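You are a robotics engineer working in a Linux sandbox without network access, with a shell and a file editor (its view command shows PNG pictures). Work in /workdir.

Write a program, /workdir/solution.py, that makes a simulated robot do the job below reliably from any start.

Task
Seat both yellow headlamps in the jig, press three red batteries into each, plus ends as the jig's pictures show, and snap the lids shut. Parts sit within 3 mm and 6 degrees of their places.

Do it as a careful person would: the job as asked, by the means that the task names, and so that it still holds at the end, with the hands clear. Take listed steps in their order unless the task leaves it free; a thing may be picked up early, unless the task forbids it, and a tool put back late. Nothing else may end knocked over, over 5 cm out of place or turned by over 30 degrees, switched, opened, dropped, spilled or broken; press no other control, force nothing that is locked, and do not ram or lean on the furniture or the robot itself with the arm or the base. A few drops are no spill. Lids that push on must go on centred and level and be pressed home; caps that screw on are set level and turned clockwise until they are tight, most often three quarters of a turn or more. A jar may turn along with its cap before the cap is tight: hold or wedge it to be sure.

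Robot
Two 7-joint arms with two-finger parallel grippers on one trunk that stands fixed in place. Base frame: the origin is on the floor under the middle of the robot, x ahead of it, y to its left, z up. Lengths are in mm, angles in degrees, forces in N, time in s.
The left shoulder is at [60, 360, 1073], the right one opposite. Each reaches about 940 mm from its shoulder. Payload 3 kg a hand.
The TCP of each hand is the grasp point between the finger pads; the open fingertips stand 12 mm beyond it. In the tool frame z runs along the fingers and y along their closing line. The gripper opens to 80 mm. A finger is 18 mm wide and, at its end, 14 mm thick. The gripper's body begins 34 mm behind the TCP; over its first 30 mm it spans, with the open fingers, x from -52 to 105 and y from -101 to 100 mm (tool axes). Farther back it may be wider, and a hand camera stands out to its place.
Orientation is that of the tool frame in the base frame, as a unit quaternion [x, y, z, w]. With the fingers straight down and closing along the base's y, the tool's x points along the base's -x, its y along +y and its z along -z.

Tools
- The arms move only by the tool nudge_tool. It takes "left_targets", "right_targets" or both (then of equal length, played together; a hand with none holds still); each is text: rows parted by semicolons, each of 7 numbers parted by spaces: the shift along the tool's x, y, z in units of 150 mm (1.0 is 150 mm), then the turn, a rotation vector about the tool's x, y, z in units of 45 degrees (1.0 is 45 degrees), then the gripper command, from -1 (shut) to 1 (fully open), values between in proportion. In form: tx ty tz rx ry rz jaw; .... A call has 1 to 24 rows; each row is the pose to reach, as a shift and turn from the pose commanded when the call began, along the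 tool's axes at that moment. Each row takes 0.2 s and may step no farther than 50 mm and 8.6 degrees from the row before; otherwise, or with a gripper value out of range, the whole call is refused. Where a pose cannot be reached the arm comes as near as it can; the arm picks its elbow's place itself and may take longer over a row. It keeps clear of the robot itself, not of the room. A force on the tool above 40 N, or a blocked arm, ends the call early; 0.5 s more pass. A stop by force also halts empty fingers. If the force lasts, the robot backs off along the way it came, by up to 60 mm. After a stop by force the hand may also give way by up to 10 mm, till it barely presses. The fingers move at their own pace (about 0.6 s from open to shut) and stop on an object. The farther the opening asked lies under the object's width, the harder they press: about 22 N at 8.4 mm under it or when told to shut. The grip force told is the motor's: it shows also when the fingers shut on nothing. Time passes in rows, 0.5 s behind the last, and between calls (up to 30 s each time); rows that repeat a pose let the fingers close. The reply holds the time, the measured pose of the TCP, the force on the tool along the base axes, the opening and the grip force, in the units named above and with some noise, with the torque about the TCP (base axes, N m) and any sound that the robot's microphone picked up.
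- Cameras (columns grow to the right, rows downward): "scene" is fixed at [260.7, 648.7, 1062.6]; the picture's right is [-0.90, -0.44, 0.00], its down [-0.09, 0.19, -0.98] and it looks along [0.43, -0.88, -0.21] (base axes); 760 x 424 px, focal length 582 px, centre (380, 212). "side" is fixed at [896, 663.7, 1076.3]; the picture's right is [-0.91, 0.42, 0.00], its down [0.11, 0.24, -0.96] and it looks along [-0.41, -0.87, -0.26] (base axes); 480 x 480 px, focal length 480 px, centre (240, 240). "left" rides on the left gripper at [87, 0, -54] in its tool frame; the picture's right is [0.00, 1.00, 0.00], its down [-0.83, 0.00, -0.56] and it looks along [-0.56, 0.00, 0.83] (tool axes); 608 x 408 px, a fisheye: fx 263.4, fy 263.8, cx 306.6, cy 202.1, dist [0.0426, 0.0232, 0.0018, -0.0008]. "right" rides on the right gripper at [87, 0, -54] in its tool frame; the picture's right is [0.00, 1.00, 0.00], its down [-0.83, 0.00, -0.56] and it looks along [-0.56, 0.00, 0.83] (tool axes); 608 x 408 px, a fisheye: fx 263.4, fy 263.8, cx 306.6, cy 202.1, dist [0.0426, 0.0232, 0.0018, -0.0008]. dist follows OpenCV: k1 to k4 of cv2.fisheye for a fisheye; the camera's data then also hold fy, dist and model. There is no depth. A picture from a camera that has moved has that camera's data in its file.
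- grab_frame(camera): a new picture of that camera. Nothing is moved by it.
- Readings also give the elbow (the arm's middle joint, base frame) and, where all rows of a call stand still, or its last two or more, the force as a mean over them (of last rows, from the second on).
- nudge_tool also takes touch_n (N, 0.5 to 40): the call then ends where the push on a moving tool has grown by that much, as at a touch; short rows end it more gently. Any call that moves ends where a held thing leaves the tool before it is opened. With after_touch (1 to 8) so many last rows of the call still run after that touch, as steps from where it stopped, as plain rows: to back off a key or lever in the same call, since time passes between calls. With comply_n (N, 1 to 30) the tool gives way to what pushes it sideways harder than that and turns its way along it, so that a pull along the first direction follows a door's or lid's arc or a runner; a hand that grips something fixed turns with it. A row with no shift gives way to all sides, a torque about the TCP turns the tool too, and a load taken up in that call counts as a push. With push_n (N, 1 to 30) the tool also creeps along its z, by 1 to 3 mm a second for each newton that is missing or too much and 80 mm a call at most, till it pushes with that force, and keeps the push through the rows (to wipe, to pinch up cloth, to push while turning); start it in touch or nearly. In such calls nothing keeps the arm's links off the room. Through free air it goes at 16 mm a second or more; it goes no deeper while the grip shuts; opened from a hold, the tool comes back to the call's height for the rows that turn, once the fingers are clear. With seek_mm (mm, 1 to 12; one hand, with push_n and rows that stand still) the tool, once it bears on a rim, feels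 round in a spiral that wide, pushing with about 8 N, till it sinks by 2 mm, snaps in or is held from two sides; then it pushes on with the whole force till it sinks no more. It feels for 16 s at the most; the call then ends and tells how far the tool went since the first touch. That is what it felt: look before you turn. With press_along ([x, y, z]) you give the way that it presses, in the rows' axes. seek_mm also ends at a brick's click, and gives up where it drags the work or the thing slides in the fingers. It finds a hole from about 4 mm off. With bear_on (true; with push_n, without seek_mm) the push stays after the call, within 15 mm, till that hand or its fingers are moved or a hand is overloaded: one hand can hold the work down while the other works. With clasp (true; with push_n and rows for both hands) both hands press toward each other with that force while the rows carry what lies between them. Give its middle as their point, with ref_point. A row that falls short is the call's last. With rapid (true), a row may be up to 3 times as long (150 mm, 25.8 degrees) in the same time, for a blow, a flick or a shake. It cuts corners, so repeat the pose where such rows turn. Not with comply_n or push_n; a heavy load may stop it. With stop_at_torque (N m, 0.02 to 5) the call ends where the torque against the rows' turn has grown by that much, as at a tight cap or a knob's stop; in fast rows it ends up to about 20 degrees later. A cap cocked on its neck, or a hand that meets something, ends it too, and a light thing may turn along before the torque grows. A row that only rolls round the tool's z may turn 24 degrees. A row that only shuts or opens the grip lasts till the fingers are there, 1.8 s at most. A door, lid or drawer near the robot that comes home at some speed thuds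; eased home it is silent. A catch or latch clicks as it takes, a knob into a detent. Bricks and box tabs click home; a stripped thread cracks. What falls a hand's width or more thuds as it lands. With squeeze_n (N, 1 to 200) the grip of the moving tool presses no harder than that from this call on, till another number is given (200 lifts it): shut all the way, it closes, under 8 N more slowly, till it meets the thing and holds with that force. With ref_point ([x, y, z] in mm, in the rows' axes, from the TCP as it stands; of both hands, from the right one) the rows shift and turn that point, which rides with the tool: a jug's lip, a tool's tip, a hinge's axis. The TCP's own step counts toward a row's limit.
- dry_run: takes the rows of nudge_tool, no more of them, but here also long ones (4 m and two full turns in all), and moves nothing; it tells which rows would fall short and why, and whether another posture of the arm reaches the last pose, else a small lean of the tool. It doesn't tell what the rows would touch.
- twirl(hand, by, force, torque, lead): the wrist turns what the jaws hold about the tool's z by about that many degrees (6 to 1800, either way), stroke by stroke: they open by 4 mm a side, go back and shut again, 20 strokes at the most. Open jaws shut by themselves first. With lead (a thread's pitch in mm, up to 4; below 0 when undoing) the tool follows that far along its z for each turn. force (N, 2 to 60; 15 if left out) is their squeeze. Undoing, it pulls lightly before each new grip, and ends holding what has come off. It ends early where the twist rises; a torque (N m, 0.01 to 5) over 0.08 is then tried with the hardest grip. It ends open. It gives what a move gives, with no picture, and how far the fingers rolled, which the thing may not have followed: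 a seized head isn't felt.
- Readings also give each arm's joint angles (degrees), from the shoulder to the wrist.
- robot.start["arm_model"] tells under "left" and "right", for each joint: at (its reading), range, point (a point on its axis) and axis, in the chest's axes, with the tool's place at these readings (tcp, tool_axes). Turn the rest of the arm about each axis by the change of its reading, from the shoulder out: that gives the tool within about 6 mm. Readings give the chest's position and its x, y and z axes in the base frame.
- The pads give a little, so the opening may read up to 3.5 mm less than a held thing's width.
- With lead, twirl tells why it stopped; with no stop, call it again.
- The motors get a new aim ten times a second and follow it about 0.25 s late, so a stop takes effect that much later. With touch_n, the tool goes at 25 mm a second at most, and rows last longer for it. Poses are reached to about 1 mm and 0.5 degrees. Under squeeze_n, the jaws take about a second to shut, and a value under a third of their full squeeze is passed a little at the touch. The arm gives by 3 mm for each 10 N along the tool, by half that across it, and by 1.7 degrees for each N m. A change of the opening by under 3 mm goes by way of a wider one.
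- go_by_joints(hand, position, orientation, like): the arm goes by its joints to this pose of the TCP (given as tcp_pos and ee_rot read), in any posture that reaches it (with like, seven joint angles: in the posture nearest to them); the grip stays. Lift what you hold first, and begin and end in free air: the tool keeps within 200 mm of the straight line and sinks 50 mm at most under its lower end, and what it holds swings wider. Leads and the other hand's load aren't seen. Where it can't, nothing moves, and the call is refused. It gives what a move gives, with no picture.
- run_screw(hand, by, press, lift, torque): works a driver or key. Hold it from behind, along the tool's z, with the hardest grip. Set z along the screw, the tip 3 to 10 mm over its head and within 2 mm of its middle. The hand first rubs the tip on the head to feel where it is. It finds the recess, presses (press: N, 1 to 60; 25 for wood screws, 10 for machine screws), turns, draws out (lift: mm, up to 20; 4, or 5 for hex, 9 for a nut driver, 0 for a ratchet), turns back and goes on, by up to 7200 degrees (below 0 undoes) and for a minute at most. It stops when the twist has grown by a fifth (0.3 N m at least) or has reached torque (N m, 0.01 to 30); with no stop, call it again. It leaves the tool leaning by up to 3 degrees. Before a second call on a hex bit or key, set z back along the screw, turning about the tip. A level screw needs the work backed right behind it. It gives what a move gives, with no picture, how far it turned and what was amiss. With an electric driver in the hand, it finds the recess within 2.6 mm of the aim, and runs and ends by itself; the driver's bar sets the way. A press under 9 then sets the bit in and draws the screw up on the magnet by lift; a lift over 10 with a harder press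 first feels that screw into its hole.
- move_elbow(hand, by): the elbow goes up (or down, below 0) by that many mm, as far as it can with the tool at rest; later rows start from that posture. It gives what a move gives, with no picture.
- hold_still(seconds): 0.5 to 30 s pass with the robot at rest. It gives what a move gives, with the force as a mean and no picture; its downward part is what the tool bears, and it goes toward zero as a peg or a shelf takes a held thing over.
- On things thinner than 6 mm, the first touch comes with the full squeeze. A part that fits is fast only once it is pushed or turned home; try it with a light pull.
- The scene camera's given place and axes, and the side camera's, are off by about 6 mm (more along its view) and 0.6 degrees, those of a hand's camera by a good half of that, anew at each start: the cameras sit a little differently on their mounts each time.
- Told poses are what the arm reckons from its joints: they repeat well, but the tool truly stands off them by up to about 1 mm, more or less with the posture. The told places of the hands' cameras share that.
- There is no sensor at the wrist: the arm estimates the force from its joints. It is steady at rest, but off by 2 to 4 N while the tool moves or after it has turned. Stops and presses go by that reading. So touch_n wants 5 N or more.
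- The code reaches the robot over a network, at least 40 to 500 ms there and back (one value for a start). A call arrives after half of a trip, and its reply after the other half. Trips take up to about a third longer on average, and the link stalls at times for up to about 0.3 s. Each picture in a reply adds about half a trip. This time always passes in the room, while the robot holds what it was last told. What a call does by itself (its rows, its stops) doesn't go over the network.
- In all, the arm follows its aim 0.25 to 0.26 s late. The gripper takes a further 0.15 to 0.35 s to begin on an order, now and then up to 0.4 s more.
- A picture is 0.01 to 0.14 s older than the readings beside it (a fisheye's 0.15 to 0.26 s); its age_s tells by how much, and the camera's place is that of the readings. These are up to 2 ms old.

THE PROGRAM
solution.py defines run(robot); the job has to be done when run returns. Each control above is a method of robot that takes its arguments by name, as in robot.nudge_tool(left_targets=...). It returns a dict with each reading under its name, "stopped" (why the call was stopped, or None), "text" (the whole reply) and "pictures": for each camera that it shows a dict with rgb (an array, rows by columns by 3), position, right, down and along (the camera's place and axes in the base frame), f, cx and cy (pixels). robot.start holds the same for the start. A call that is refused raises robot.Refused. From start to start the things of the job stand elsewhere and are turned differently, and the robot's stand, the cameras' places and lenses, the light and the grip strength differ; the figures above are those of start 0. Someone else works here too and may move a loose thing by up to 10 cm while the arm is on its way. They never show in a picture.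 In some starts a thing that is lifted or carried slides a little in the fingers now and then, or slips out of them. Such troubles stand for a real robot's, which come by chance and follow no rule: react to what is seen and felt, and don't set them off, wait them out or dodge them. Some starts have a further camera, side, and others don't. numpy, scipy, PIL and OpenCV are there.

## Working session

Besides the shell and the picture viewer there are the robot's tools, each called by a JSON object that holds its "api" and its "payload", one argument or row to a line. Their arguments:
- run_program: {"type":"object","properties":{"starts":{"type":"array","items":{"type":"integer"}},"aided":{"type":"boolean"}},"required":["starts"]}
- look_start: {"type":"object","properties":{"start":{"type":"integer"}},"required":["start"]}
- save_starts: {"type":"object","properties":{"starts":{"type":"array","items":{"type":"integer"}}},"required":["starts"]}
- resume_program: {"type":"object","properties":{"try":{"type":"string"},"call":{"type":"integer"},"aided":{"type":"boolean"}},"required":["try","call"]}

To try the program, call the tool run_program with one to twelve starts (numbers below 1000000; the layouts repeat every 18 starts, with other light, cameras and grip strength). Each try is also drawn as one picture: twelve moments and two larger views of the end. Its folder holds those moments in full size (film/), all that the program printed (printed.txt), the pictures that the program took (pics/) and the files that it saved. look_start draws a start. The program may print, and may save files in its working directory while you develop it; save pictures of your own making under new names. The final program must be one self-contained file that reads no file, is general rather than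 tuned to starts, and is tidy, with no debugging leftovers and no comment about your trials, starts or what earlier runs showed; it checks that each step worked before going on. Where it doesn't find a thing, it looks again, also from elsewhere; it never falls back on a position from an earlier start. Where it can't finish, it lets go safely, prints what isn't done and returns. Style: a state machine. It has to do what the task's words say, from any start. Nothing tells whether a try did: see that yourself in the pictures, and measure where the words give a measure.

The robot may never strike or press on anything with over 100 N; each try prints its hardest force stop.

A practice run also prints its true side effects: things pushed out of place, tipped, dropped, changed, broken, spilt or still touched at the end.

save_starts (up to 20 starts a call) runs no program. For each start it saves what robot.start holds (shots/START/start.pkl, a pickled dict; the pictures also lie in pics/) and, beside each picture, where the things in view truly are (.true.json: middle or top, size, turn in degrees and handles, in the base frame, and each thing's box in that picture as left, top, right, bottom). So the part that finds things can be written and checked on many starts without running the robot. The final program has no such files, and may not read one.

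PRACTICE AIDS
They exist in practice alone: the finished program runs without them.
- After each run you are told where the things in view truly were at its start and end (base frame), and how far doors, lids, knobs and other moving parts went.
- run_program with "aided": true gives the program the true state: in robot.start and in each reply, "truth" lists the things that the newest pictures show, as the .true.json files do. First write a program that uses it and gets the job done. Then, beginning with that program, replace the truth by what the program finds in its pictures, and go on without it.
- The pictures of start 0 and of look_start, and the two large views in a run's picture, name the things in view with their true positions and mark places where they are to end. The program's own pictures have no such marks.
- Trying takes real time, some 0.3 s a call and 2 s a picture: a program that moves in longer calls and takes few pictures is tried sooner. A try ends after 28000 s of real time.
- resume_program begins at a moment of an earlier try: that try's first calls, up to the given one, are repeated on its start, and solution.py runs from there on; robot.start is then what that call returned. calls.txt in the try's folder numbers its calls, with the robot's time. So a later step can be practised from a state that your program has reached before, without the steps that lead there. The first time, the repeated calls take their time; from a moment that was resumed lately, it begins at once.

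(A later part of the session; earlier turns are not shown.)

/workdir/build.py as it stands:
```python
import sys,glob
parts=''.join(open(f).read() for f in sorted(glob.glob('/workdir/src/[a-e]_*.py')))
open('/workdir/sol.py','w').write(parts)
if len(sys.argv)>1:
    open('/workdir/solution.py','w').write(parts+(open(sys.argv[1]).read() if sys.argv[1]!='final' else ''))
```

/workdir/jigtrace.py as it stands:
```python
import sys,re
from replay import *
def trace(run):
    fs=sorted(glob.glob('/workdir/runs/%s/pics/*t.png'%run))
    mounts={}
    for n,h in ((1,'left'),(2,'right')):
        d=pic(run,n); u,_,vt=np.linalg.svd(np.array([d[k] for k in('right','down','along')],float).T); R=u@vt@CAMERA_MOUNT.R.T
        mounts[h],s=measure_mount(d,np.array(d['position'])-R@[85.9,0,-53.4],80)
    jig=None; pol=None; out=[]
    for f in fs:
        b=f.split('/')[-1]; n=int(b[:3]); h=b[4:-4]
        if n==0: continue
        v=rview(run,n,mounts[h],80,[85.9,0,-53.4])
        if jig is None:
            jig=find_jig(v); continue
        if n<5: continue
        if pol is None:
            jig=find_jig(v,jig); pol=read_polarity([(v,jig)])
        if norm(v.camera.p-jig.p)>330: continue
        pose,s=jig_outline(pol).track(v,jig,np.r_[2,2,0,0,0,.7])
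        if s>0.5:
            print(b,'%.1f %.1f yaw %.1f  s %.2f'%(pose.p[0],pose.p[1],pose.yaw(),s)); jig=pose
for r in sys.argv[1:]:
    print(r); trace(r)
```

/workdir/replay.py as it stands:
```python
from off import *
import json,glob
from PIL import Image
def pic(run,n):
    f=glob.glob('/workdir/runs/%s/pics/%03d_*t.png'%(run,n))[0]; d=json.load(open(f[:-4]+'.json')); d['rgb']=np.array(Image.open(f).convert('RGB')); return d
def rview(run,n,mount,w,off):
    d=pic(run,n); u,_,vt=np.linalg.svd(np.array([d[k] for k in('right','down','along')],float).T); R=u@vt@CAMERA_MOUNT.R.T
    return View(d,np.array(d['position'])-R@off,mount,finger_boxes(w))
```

View /workdir/tmp/a.png

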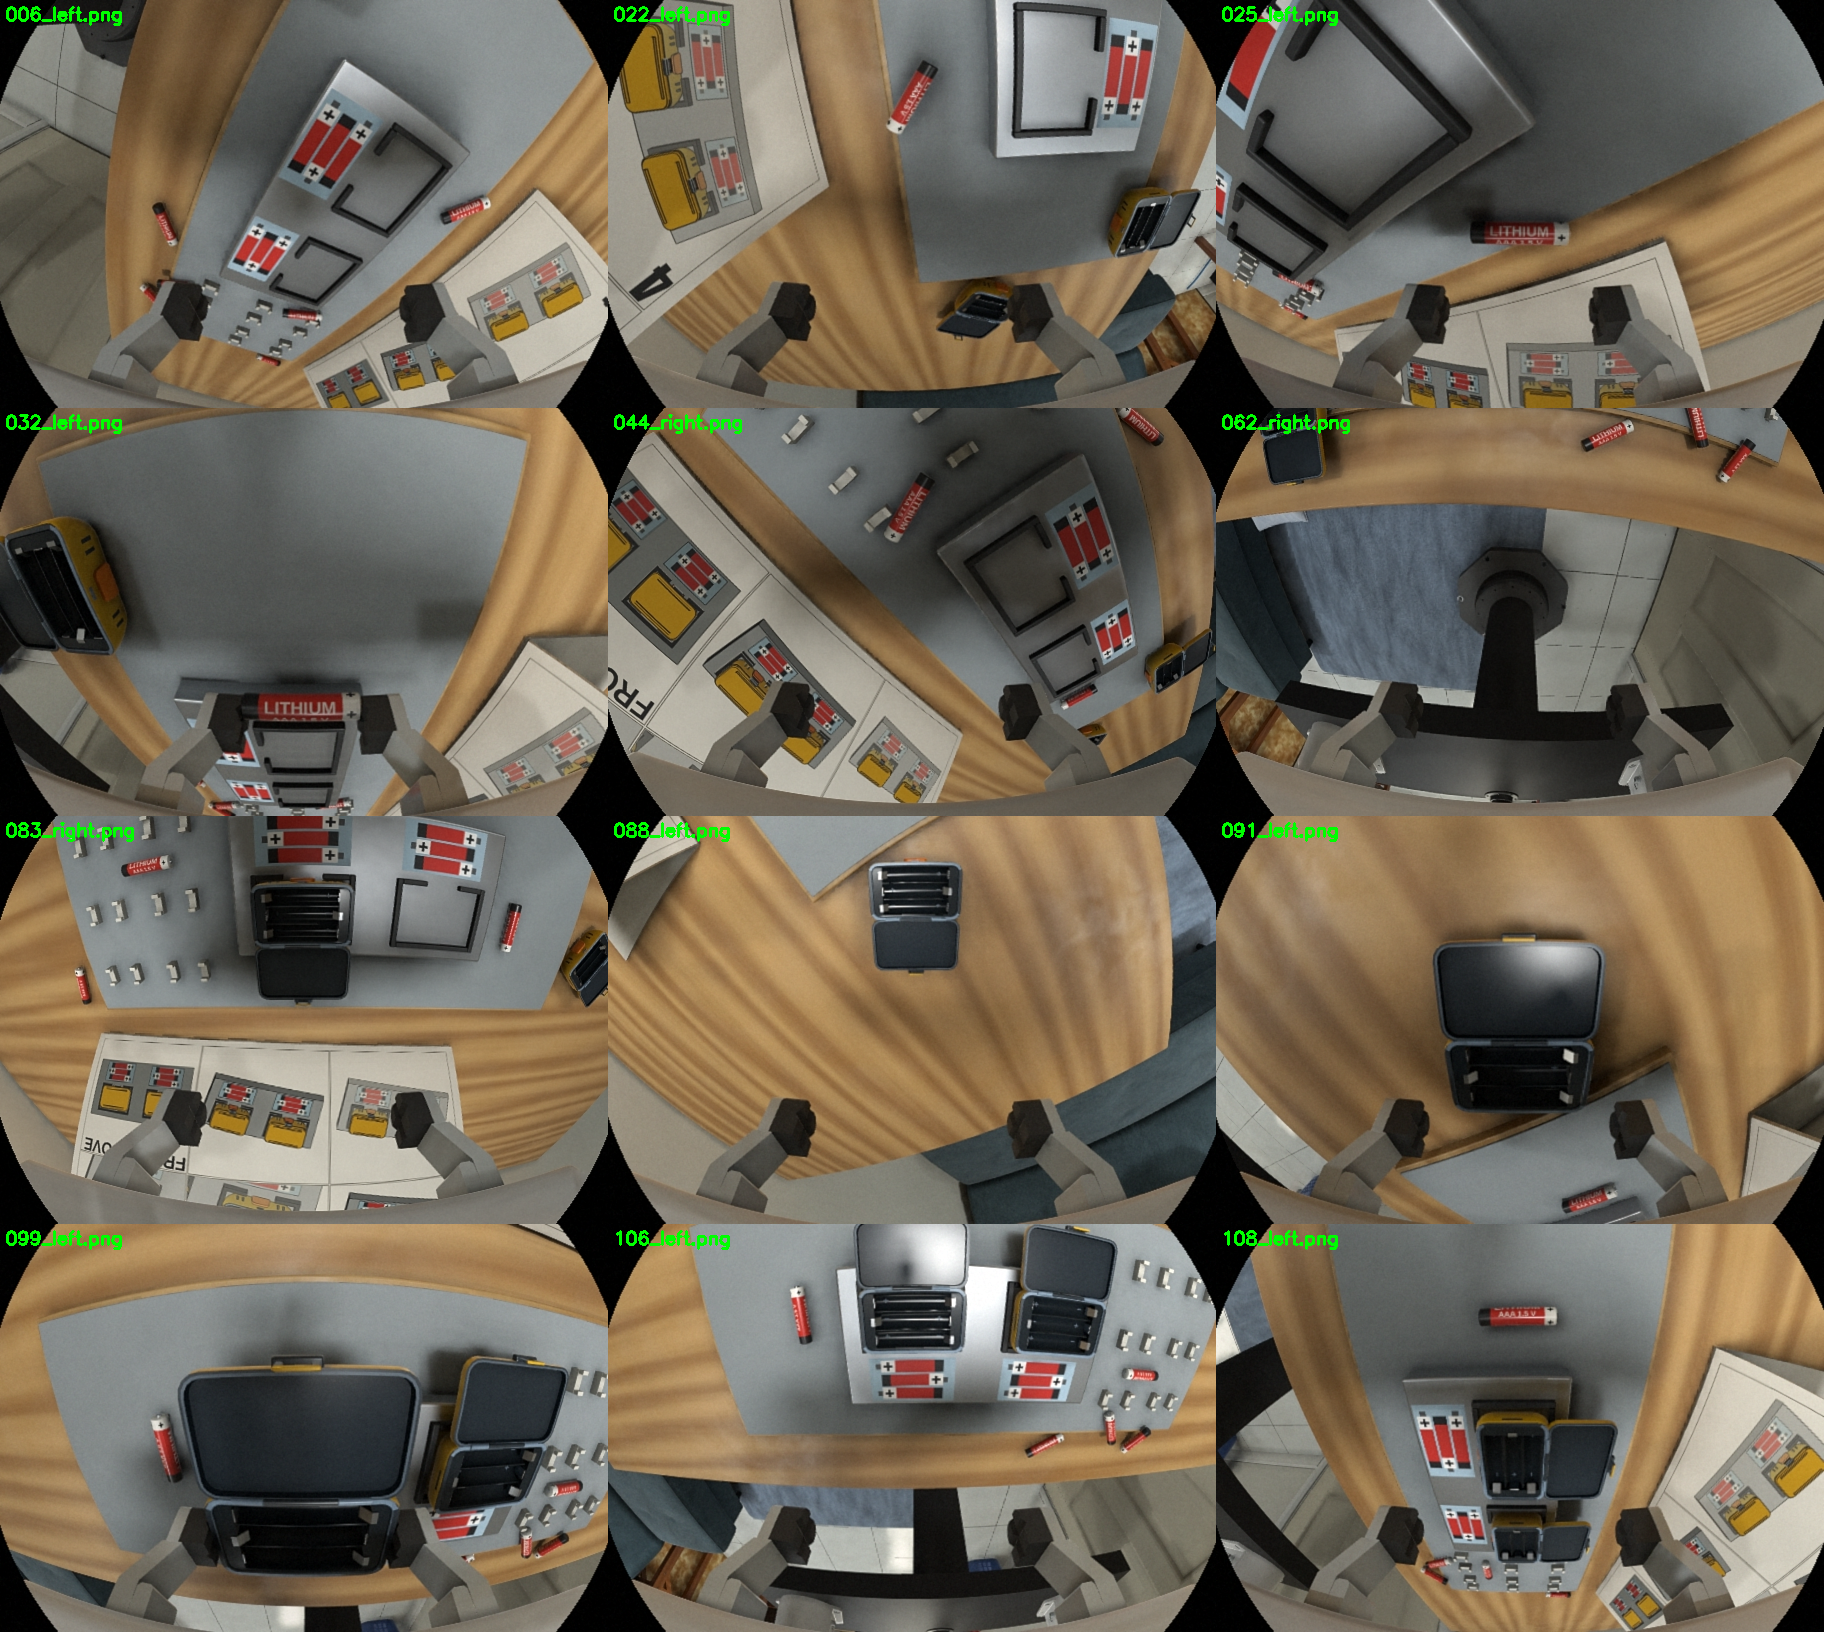

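```bash
cd /workdir && python build.py final && cp solution.py final_v4.py && diff final_v3.py solution.py; python -c "print([n%18 for n in (41579,39668,23456,27203,19998,21907,25365,28824,30769,32426,34335,36064,38009)])"; grep -n "open(\|pickle\|import os\|/workdir" solution.py
```

```text
975a976,981
>     def shove(self, thing, grip):
>         """How far a thing that is taken askew would push a neighbour aside as it swings into line."""
>         squared = thing.pose @ grip.tool @ grip.held.inverse()
>         before, after = (clearance(thing.boxes(pose.shifted(2 * Z)), self.tight, 0) for pose in (thing.pose, squared))
>         return max(0.0, before - after)
> 
984a991
>                     extra += 3 * self.shove(thing, grip) if grip.style == "sides" else 0
[17, 14, 2, 5, 0, 1, 3, 6, 7, 8, 9, 10, 11]
```

{"api": "run_program", "payload": {
  "starts": [41579,39668,23456,27203,19998,21907]
}}

```text
start 41579: the program ran to its end; ended at 626 s after 296 calls; force stops 0; side effects: none; picture: runs/034_start41579/film.png
truly, at the start (base frame, mm): winter headlamp middle [707.0, 187.0, 761.0], turned -67.0 degrees; lithium battery middle [732.0, -274.0, 745.0], turned 108.0 degrees; lithium battery middle [565.0, -16.0, 745.0], turned -59.0 degrees; lithium battery middle [596.0, -260.0, 745.0], turned -49.0 degrees; winter headlamp middle [561.0, 104.0, 750.0], turned 83.0 degrees; lithium battery middle [840.0, -247.0, 745.0], turned 60.0 degrees; lithium battery middle [563.0, -86.0, 745.0], turned -90.0 degrees; lithium battery middle [811.0, 98.0, 756.0], turned 78.0 degrees; battery contact spring middle [563.0, 127.0, 757.0], slid to -0.0 (shut 0.0, open 3.0); winter headlamp lid middle [669.0, 171.0, 768.0], turned to 180.0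 degrees (shut 0.0, open 180.0); headlamp button middle [540.0, 107.0, 749.0], slid to -0.0 (shut 0.0, open 2.0); winter headlamp lid middle [602.0, 99.0, 757.0], turned to 180.0 degrees (shut 0.0, open 180.0); battery contact spring middle [716.0, 166.0, 768.0], slid to -0.0 (shut 0.0, open 3.0); headlamp button middle [727.0, 195.0, 760.0], slid to -0.0 (shut 0.0, open 2.0); lamp jig middle [718.0, 20.0, 762.0], turned -90.0 degrees; lamp kit board middle [725.0, 0.0, 751.0], turned -90.0 degrees
truly, at the end (base frame, mm): winter headlamp middle [735.0, 70.0, 777.0], turned 89.0 degrees; lithium battery middle [723.0, 71.0, 782.0], turned 89.0 degrees; lithium battery middle [747.0, -28.0, 782.0], turned 90.0 degrees; lithium battery middle [747.0, 71.0, 782.0], turned 89.0 degrees; winter headlamp middle [735.0, -29.0, 777.0], turned 90.0 degrees; lithium battery middle [723.0, -28.0, 782.0], turned 90.0 degrees; lithium battery middle [736.0, 69.0, 782.0], turned -91.0 degrees; lithium battery middle [735.0, -29.0, 782.0], turned -90.0 degrees
truly, parts that move: battery contact spring slides from 0 (shut) to 3 (open) mm: -0 at the start, -0 to 1.6 on the way, 1.4 at the end; winter headlamp lid turns from 0 (shut) to 180 (open) degrees: 180 at the start, 180 to 180 on the way, 180 at the end; headlamp button slides from 0 (shut) to 2 (open) mm: -0 at the start, -0 to -0 on the way, -0 at the end; winter headlamp lid turns from 0 (shut) to 180 (open) degrees: 180 at the start, 180 to 180 on the way, 180 at the end; winter headlamp lid turns from 0 (shut) to 180 (open) degrees: 180 at the start, -0 to 180 on the way, -0 at the end; winter headlamp lid turns from 0 (shut) to 180 (open) degrees: 180 at the start, 180 to 180 on the way, 180 at the end; winter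 headlamp lid turns from 0 (shut) to 180 (open) degrees: 180 at the start, -0 to 180 on the way, -0 at the end; winter headlamp lid turns from 0 (shut) to 180 (open) degrees: 180 at the start, 180 to 180 on the way, 180 at the end
A battery is moved to a handier spot.
A headlamp is seated.
A headlamp is seated.
A battery is pressed in.
Drawing a battery clear of its neighbours.
A battery is moved to a handier spot.
A battery is pressed in.
A battery is pressed in.
A battery is pressed in.
A battery is moved to a handier spot.
A battery is pressed in.
A battery is pressed in.
A lid is snapped shut.
A lid is snapped shut.
Both headlamps are loaded and shut.

start 39668: the program ran to its end; ended at 294 s after 181 calls; force stops 0; side effects: none; picture: runs/034_start39668/film.png
truly, at the start (base frame, mm): winter headlamp middle [666.0, 240.0, 761.0], turned -83.0 degrees; lithium battery middle [901.0, -181.0, 745.0], turned 136.0 degrees; lithium battery middle [647.0, -1.0, 745.0], turned 47.0 degrees; lithium battery middle [834.0, 242.0, 756.0], turned -167.0 degrees; winter headlamp middle [646.0, 94.0, 756.0], turned 136.0 degrees; lithium battery middle [790.0, -184.0, 756.0], turned 17.0 degrees; lithium battery middle [843.0, -18.0, 756.0], turned 105.0 degrees; lithium battery middle [688.0, -89.0, 756.0], turned -98.0 degrees; headlamp button middle [687.0, 243.0, 767.0], slid to -0.0 (shut 0.0, open 2.0); battery contact spring middle [667.0, 217.0, 768.0], slid to -0.0 (shut 0.0, open 3.0); winter headlamp lid middle [626.0, 234.0, 752.0], turned to 179.9 degrees (shut 0.0, open 180.0); winter headlamp lid middle [673.0, 124.0, 769.0], turned to 179.9 degrees (shut 0.0, open 180.0); headlamp button middle [632.0, 79.0, 752.0],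 slid to -0.0 (shut 0.0, open 2.0); lamp jig middle [768.0, 70.0, 762.0], turned -90.0 degrees; lamp kit board middle [775.0, 50.0, 751.0], turned -90.0 degrees
truly, at the end (base frame, mm): winter headlamp middle [784.0, 20.0, 777.0], turned 90.0 degrees; lithium battery middle [901.0, -181.0, 745.0], turned 136.0 degrees; lithium battery middle [647.0, -1.0, 745.0], turned 47.0 degrees; lithium battery middle [834.0, 242.0, 756.0], turned -167.0 degrees; winter headlamp middle [785.0, 121.0, 777.0], turned 90.0 degrees; lithium battery middle [790.0, -184.0, 756.0], turned 17.0 degrees; lithium battery middle [745.0, -80.0, 756.0], turned 90.0 degrees; lithium battery middle [688.0, -89.0, 756.0], turned -98.0 degrees; door middle [150.0, -622.0, 999.0], turned to 0.0 degrees (shut 0.0, open 100.0)
truly, parts that move: headlamp button slides from 0 (shut) to 2 (open) mm: -0 at the start, -0 to -0 on the way, -0 at the end; battery contact spring slides from 0 (shut) to 3 (open) mm: -0 at the start, -0 to -0 on the way, -0 at the end; winter headlamp lid turns from 0 (shut) to 180 (open) degrees: 179.9 at the start, 179.9 to 179.9 on the way, 179.9 at the end; winter headlamp lid turns from 0 (shut) to 180 (open) degrees: 179.9 at the start, 179.9 to 180 on the way, 180 at the end; door turns from 0 (shut) to 100 (open) degrees: 0 at the start, 0 to 0 on the way, 0 at the end; winter headlamp lid turns from 0 (shut) to 180 (open) degrees: 179.9 at the start, 179.2 to 180 on the way, 180 at the end; winter headlamp lid turns from 0 (shut) to 180 (open) degrees: 179.8 at the start, 179.8 to 179.9 on the way, 179.9 at the end; winter headlamp lid turns from 0 (shut) to 180 (open) degrees: 180 at the start, 180 to 180 on the way, 180 at the end
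A battery is moved to a handier spot.
A headlamp is seated.
Setback in SEAT_LAMP: the lamp stops 5 mm too high
Setback in SEAT_LAMP: the lamp stops 5 mm too high
A lamp is moved to a handier spot.
Setback in SEAT_LAMP: the headlamp does not sit in its pocket
Setback in SEAT_LAMP: the headlamp does not sit in its pocket
A lamp is no longer where it was seen.
Setback in SEAT_LAMP: the headlamp does not sit in its pocket
Setback in LOOK: no arm can get at the lamp
A lamp is no longer where it was seen.
Setback in LOOK: no arm can get at the lamp
A lamp is no longer where it was seen.
Setback in AIM: the lamp is not where it was a moment ago
Setback in LOOK: no arm can get at the lamp
Setback in INSPECT: the left camera cannot be brought to its mark
Setback in INSPECT: the left camera cannot be brought to its mark
Setback in INSPECT: the left camera cannot be brought to its mark
Setback in INSPECT: the left camera cannot be brought to its mark
Setback in INSPECT: the left camera cannot be brought to its mark
Setback in INSPECT: the left camera cannot be brought to its mark
Setback in INSPECT: the left camera cannot be brought to its mark
Setback in INSPECT: the left camera cannot be brought to its mark
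Setback in INSPECT: the left camera cannot be brought to its mark
Setback in INSPECT: the left camera cannot be brought to its mark
Setback in INSPECT: the left camera cannot be brought to its mark
Setback in INSPECT: the left camera cannot be brought to its mark
Setback in INSPECT: the left camera cannot be brought to its mark
Setback in INSPECT: the left camera cannot be brought to its mark
Setback in INSPECT: the left camera cannot be brought to its mark
Setback in INSPECT: the left camera cannot be brought to its mark
Setback in INSPECT: the left camera cannot be brought to its mark
Setback in INSPECT: the left camera cannot be brought to its mark
Setback in INSPECT: the left camera cannot be brought to its mark
Setback in INSPECT: the left camera cannot be brought to its mark
Setback in INSPECT: the left camera cannot be brought to its mark
Setback in INSPECT: the left camera cannot be brought to its mark
Not done: no headlamp is seated, loaded and shut in the right pocket; the left headlamp has only 0 of its 3 batteries and is open

start 23456: the program ran to its end; ended at 551 s after 280 calls; force stops 0; side effects: none; picture: runs/034_start23456/film.png
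truly, at the start (base frame, mm): winter headlamp middle [804.0, 209.0, 759.0], turned 142.0 degrees; lithium battery middle [756.0, -260.0, 756.0], turned -105.0 degrees; lithium battery middle [914.0, -275.0, 745.0], turned -92.0 degrees; lithium battery middle [624.0, -29.0, 745.0], turned -95.0 degrees; winter headlamp middle [682.0, 224.0, 756.0], turned 164.0 degrees; lithium battery middle [652.0, -155.0, 745.0], turned -105.0 degrees; lithium battery middle [857.0, -1.0, 756.0], turned -93.0 degrees; lithium battery middle [799.0, -323.0, 745.0], turned 143.0 degrees; headlamp button middle [676.0, 204.0, 761.0], slid to -0.0 (shut 0.0, open 2.0); winter headlamp lid middle [694.0, 263.0, 750.0], turned to 179.7 degrees (shut 0.0, open 180.0); headlamp button middle [791.0, 193.0, 762.0], slid to -0.0 (shut 0.0, open 2.0); winter headlamp lid middle [831.0, 242.0, 755.0], turned to 180.0 degrees (shut 0.0, open 180.0); lamp jig middle [768.0, -30.0, 762.0], turned -90.0 degrees; lamp kit board middle [775.0, -50.0, 751.0], turned -90.0 degrees
truly, at the end (base frame, mm): winter headlamp middle [785.0, 21.0, 777.0], turned 90.0 degrees; lithium battery middle [773.0, -79.0, 782.0], turned 90.0 degrees; lithium battery middle [797.0, -79.0, 782.0], turned 90.0 degrees; lithium battery middle [785.0, -80.0, 782.0], turned -90.0 degrees; winter headlamp middle [785.0, -80.0, 777.0], turned 90.0 degrees; lithium battery middle [785.0, 20.0, 782.0], turned -90.0 degrees; lithium battery middle [773.0, 22.0, 782.0], turned 90.0 degrees; lithium battery middle [797.0, 22.0, 782.0], turned 90.0 degrees
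truly, parts that move: headlamp button slides from 0 (shut) to 2 (open) mm: -0 at the start, -0 to -0 on the way, -0 at the end; winter headlamp lid turns from 0 (shut) to 180 (open) degrees: 179.7 at the start, 179.6 to 179.7 on the way, 179.6 at the end; winter headlamp lid turns from 0 (shut) to 180 (open) degrees: 180 at the start, 180 to 180 on the way, 180 at the end; battery contact spring slides from 0 (shut) to 3 (open) mm: -0 at the start, -0 to 1.6 on the way, 1.4 at the end; winter headlamp lid turns from 0 (shut) to 180 (open) degrees: 180 at the start, -0 to 180 on the way, -0 at the end; winter headlamp lid turns from 0 (shut) to 180 (open) degrees: 180 at the start, 180 to 180 on the way, 180 at the end; winter headlamp lid turns from 0 (shut) to 180 (open) degrees: 180 at the start, 180 to 180 on the way, 180 at the end; winter headlamp lid turns from 0 (shut) to 180 (open) degrees: 179.6 at the start, 179.6 to 179.6 on the way, 179.6 at the end
A battery is moved to a handier spot.
A headlamp is seated.
A headlamp is seated.
A battery is pressed in.
A battery is pressed in.
A battery is pressed in.
A battery is pressed in.
Drawing a battery clear of its neighbours.
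A battery is pressed in.
A battery is moved to a handier spot.
A battery is pressed in.
A lid is snapped shut.
A lid is snapped shut.
Both headlamps are loaded and shut.

start 27203: the program ran to its end; ended at 526 s after 259 calls; force stops 0; side effects: none; picture: runs/034_start27203/film.png
truly, at the start (base frame, mm): winter headlamp middle [653.0, 227.0, 761.0], turned 116.0 degrees; lithium battery middle [580.0, 50.0, 745.0], turned 147.0 degrees; lithium battery middle [823.0, -212.0, 756.0], turned -98.0 degrees; lithium battery middle [702.0, -262.0, 745.0], turned 5.0 degrees; winter headlamp middle [792.0, 260.0, 758.0], turned 13.0 degrees; lithium battery middle [644.0, -272.0, 745.0], turned 1.0 degrees; lithium battery middle [621.0, -94.0, 756.0], turned 23.0 degrees; lithium battery middle [818.0, -19.0, 756.0], turned -166.0 degrees; headlamp button middle [634.0, 218.0, 760.0], slid to -0.0 (shut 0.0, open 2.0); battery contact spring middle [653.0, 201.0, 768.0], slid to -0.0 (shut 0.0, open 3.0); battery contact spring middle [674.0, 212.0, 768.0], slid to -0.0 (shut 0.0, open 3.0); winter headlamp lid middle [690.0, 245.0, 768.0], turned to 180.0 degrees (shut 0.0, open 180.0); winter headlamp lid middle [802.0, 225.0, 779.0], turned to 180.0 degrees (shut 0.0, open 180.0); headlamp button middle [786.0, 278.0, 749.0], slid to -0.0 (shut 0.0, open 2.0); battery contact spring middle [814.0, 267.0, 762.0], slid to -0.0 (shut 0.0, open 3.0); lamp jig middle [718.0, 20.0, 762.0], turned -90.0 degrees
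truly, at the end (base frame, mm): winter headlamp middle [735.0, -30.0, 777.0], turned 90.0 degrees; lithium battery middle [736.0, -31.0, 782.0], turned -90.0 degrees; lithium battery middle [736.0, 69.0, 782.0], turned -90.0 degrees; lithium battery middle [723.0, 71.0, 782.0], turned 90.0 degrees; winter headlamp middle [735.0, 70.0, 777.0], turned 90.0 degrees; lithium battery middle [747.0, 71.0, 782.0], turned 90.0 degrees; lithium battery middle [723.0, -30.0, 782.0], turned 90.0 degrees; lithium battery middle [748.0, -30.0, 782.0], turned 90.0 degrees
truly, parts that move: headlamp button slides from 0 (shut) to 2 (open) mm: -0 at the start, -0 to -0 on the way, -0 at the end; battery contact spring slides from 0 (shut) to 3 (open) mm: -0 at the start, -0 to 1.6 on the way, 1.4 at the end; winter headlamp lid turns from 0 (shut) to 180 (open) degrees: 180 at the start, 180 to 180 on the way, 180 at the end; winter headlamp lid turns from 0 (shut) to 180 (open) degrees: 180 at the start, 180 to 180 on the way, 180 at the end; winter headlamp lid turns from 0 (shut) to 180 (open) degrees: 180 at the start, -0 to 180 on the way, -0 at the end; winter headlamp lid turns from 0 (shut) to 180 (open) degrees: 180 at the start, 180 to 180 on the way, 180 at the end; winter headlamp lid turns from 0 (shut) to 180 (open) degrees: 180 at the start, 180 to 180 on the way, 180 at the end; winter headlamp lid turns from 0 (shut) to 180 (open) degrees: 180 at the start, 180 to 180 on the way, 180 at the end
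A battery is moved to a handier spot.
A headlamp is seated.
A headlamp is seated.
A battery is pressed in.
A battery is pressed in.
A battery is pressed in.
A battery is pressed in.
Drawing a battery clear of its neighbours.
A battery is pressed in.
A battery is pressed in.
A lid is snapped shut.
A lid is snapped shut.
Both headlamps are loaded and shut.

start 19998: the program ran to its end; ended at 606 s after 280 calls; force stops 0; side effects: none; picture: runs/034_start19998/film.png
truly, at the start (base frame, mm): winter headlamp middle [568.0, 119.0, 750.0], turned 82.0 degrees; lithium battery middle [723.0, -392.0, 745.0], turned -98.0 degrees; lithium battery middle [568.0, -316.0, 745.0], turned 91.0 degrees; lithium battery middle [814.0, -192.0, 756.0], turned 16.0 degrees; winter headlamp middle [783.0, 120.0, 761.0], turned -159.0 degrees; lithium battery middle [581.0, -92.0, 745.0], turned 155.0 degrees; lithium battery middle [871.0, -311.0, 745.0], turned 83.0 degrees; lithium battery middle [650.0, -260.0, 756.0], turned -170.0 degrees; headlamp button middle [546.0, 122.0, 749.0], slid to -0.0 (shut 0.0, open 2.0); battery contact spring middle [576.0, 95.0, 757.0], slid to -0.0 (shut 0.0, open 3.0); winter headlamp lid middle [608.0, 113.0, 757.0], turned to 180.0 degrees (shut 0.0, open 180.0); winter headlamp lid middle [768.0, 158.0, 768.0], turned to 180.0 degrees (shut 0.0, open 180.0); lamp jig middle [718.0, -80.0, 762.0], turned -90.0 degrees; lamp kit board middle [725.0, -100.0, 751.0], turned -90.0 degrees
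truly, at the end (base frame, mm): winter headlamp middle [735.0, -129.0, 777.0], turned 90.0 degrees; lithium battery middle [747.0, -30.0, 782.0], turned 90.0 degrees; lithium battery middle [747.0, -128.0, 782.0], turned 90.0 degrees; lithium battery middle [735.0, -130.0, 782.0], turned -91.0 degrees; winter headlamp middle [735.0, -31.0, 777.0], turned 90.0 degrees; lithium battery middle [735.0, -31.0, 782.0], turned -90.0 degrees; lithium battery middle [723.0, -128.0, 782.0], turned 90.0 degrees; battery contact spring middle [723.0, -153.0, 784.0], slid to 1.4 (shut 0.0, open 3.0); headlamp button middle [714.0, -129.0, 776.0], slid to -0.0 (shut 0.0, open 2.0); winter headlamp lid middle [735.0, -129.0, 792.0], turned to -0.0 degrees (shut 0.0, open 180.0); battery contact spring middle [747.0, -153.0, 784.0], slid to 1.4 (shut 0.0, open 3.0)
truly, parts that move: headlamp button slides from 0 (shut) to 2 (open) mm: -0 at the start, -0 to -0 on the way, -0 at the end; battery contact spring slides from 0 (shut) to 3 (open) mm: -0 at the start, -0 to 1.6 on the way, 1.4 at the end; winter headlamp lid turns from 0 (shut) to 180 (open) degrees: 180 at the start, 180 to 180 on the way, 180 at the end; winter headlamp lid turns from 0 (shut) to 180 (open) degrees: 180 at the start, 180 to 180 on the way, 180 at the end; winter headlamp lid turns from 0 (shut) to 180 (open) degrees: 180 at the start, -0 to 180 on the way, -0 at the end; winter headlamp lid turns from 0 (shut) to 180 (open) degrees: 180 at the start, 180 to 180 on the way, 180 at the end; winter headlamp lid turns from 0 (shut) to 180 (open) degrees: 180 at the start, 32.5 to 180 on the way, 32.5 at the end; winter headlamp lid turns from 0 (shut) to 180 (open) degrees: 180 at the start, 180 to 180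 on the way, 180 at the end
A battery is moved to a handier spot.
A headlamp is seated.
A headlamp is seated.
A battery is pressed in.
A battery is pressed in.
A battery is pressed in.
A battery is pressed in.
A battery is moved to a handier spot.
A battery is pressed in.
A battery is pressed in.
A lid is snapped shut.
A lid is snapped shut.
Both headlamps are loaded and shut.

start 21907: the program ran to its end; ended at 601 s after 296 calls; force stops 0; side effects: none; picture: runs/034_start21907/film.png
truly, at the start (base frame, mm): winter headlamp middle [571.0, 156.0, 750.0], turned 50.0 degrees; lithium battery middle [799.0, 186.0, 756.0], turned 120.0 degrees; lithium battery middle [818.0, -189.0, 745.0], turned 149.0 degrees; lithium battery middle [817.0, 117.0, 756.0], turned 147.0 degrees; winter headlamp middle [635.0, 379.0, 751.0], turned -22.0 degrees; lithium battery middle [795.0, -140.0, 756.0], turned 138.0 degrees; lithium battery middle [591.0, -144.0, 745.0], turned 125.0 degrees; lithium battery middle [679.0, -187.0, 745.0], turned -141.0 degrees; winter headlamp lid middle [619.0, 341.0, 758.0], turned to 180.0 degrees (shut 0.0, open 180.0); battery contact spring middle [618.0, 399.0, 757.0], slid to -0.0 (shut 0.0, open 3.0); battery contact spring middle [656.0, 371.0, 757.0], slid to -0.0 (shut 0.0, open 3.0); headlamp button middle [643.0, 399.0, 749.0], slid to -0.0 (shut 0.0, open 2.0); battery contact spring middle [585.0, 174.0, 757.0], slid to -0.0 (shut 0.0, open 3.0); headlamp button middle [554.0, 170.0, 749.0], slid to -0.0 (shut 0.0, open 2.0); winter headlamp lid middle [602.0, 130.0, 757.0], turned to 180.0 degrees (shut 0.0, open 180.0); lamp jig middle [718.0, 120.0, 762.0], turned -90.0 degrees
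truly, at the end (base frame, mm): winter headlamp middle [736.0, 171.0, 777.0], turned 90.0 degrees; lithium battery middle [736.0, 70.0, 782.0], turned -90.0 degrees; lithium battery middle [748.0, 72.0, 782.0], turned 90.0 degrees; winter headlamp middle [736.0, 71.0, 777.0], turned 90.0 degrees; lithium battery middle [736.0, 170.0, 782.0], turned -90.0 degrees; lithium battery middle [748.0, 172.0, 782.0], turned 90.0 degrees; headlamp button middle [714.0, 171.0, 776.0], slid to -0.0 (shut 0.0, open 2.0); winter headlamp lid middle [735.0, 171.0, 792.0], turned to -0.0 degrees (shut 0.0, open 180.0); door middle [100.0, -572.0, 999.0], turned to 0.0 degrees (shut 0.0, open 100.0); lamp jig middle [718.0, 120.0, 762.0], turned -90.0 degrees
truly, parts that move: winter headlamp lid turns from 0 (shut) to 180 (open) degrees: 180 at the start, 180 to 180 on the way, 180 at the end; battery contact spring slides from 0 (shut) to 3 (open) mm: -0 at the start, -0 to 1.6 on the way, 1.4 at the end; headlamp button slides from 0 (shut) to 2 (open) mm: -0 at the start, -0 to -0 on the way, -0 at the end; winter headlamp lid turns from 0 (shut) to 180 (open) degrees: 180 at the start, 180 to 180 on the way, 180 at the end; door turns from 0 (shut) to 100 (open) degrees: 0 at the start, 0 to 0 on the way, 0 at the end; winter headlamp lid turns from 0 (shut) to 180 (open) degrees: 180 at the start, -0 to 180 on the way, -0 at the end; winter headlamp lid turns from 0 (shut) to 180 (open) degrees: 180 at the start, 180 to 180 on the way, 180 at the end; winter headlamp lid turns from 0 (shut) to 180 (open) degrees: 180 at the start, 180 to 180 on the way, 180 at the end
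A battery is moved to a handier spot.
A battery is moved to a handier spot.
A headlamp is seated.
A headlamp is seated.
A battery is pressed in.
A battery is moved to a handier spot.
A battery is pressed in.
A battery is pressed in.
A battery is pressed in.
A battery is pressed in.
A battery is pressed in.
A lid is snapped shut.
A lid is snapped shut.
Both headlamps are loaded and shut.
```

```bash
cd /workdir && P=runs/034_start39668/pics; ls $P/*t.png | xargs -n1 basename | tr '\n' ' '; python jigtrace.py 034_start39668; python mont.py $(ls $P/*t.png | grep -v "/00[012]" | sed -n '1,12p') -c 3 -s 1 -o tmp/a.png;  python mont.py $(ls $P/*t.png | grep -v "/00[012]" | sed -n '13,27p') -c 3 -s 1 -o tmp/b.png
```

```text
000_left.png 000_right.png 001_left.png 002_right.png 007_left.png 012_right.png 015_right.png 017_right.png 020_right.png 027_right.png 038_left.png 040_left.png 048_left.png 058_left.png 060_left.png 063_left.png 072_left.png 092_left.png 113_left.png 120_left.png 122_left.png 124_left.png 131_left.png 138_left.png 140_left.png 143_left.png 145_left.png 152_left.png 158_left.png 161_left.png 163_left.png 165_left.png 167_left.png 174_left.png 181_left.png 183_left.png 185_left.png 187_left.png 190_left.png 192_left.png 194_left.png 196_left.png 199_left.png 201_left.png 203_left.png 205_left.png 207_left.png 210_left.png 212_left.png 034_start39668
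007_left.png 768.4 72.3 yaw -0.2  s 1.00
012_right.png 767.0 67.8 yaw 0.3  s 1.00
015_right.png 769.0 69.8 yaw 0.2  s 0.94
017_right.png 767.4 70.2 yaw 0.4  s 1.00
027_right.png 766.3 70.7 yaw 0.5  s 0.96
038_left.png 766.7 71.4 yaw -0.1  s 1.00
040_left.png 767.8 71.1 yaw -0.2  s 0.77
048_left.png 768.5 71.5 yaw 0.1  s 0.75
058_left.png 766.3 72.2 yaw 0.1  s 1.00
060_left.png 765.7 72.4 yaw -0.2  s 0.89
063_left.png 764.4 75.1 yaw -0.3  s 0.63
113_left.png 768.7 69.7 yaw -0.2  s 0.64
120_left.png 769.1 70.6 yaw -0.1  s 1.00
122_left.png 769.4 70.3 yaw 0.1  s 0.99
124_left.png 768.9 69.9 yaw -0.1  s 0.60
138_left.png 768.6 70.5 yaw -0.2  s 1.00
140_left.png 768.1 69.6 yaw -0.1  s 1.00
143_left.png 768.0 70.1 yaw -0.3  s 1.00
145_left.png 767.5 70.8 yaw -0.5  s 0.58
158_left.png 768.5 70.0 yaw -0.2  s 1.00
161_left.png 768.3 69.7 yaw -0.3  s 1.00
163_left.png 768.0 69.7 yaw -0.2  s 0.98
165_left.png 769.1 69.5 yaw -0.3  s 1.00
167_left.png 767.1 70.7 yaw -0.4  s 0.67
181_left.png 768.5 70.4 yaw -0.3  s 1.00
183_left.png 768.9 70.0 yaw -0.1  s 1.00
185_left.png 768.8 70.6 yaw -0.2  s 1.00
187_left.png 767.8 69.7 yaw -0.1  s 1.00
190_left.png 767.6 68.8 yaw -0.3  s 1.00
192_left.png 768.6 69.2 yaw -0.2  s 0.99
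194_left.png 768.6 69.7 yaw -0.2  s 1.00
196_left.png 768.5 69.7 yaw -0.2  s 1.00
199_left.png 769.7 70.8 yaw -0.2  s 1.00
201_left.png 767.9 70.6 yaw -0.6  s 0.74
203_left.png 768.2 69.0 yaw -0.2  s 1.00
205_left.png 767.5 69.6 yaw -0.3  s 0.79
207_left.png 768.1 70.3 yaw -0.3  s 1.00
210_left.png 768.0 69.8 yaw -0.3  s 1.00
212_left.png 769.0 70.1 yaw -0.2  s 1.00
```

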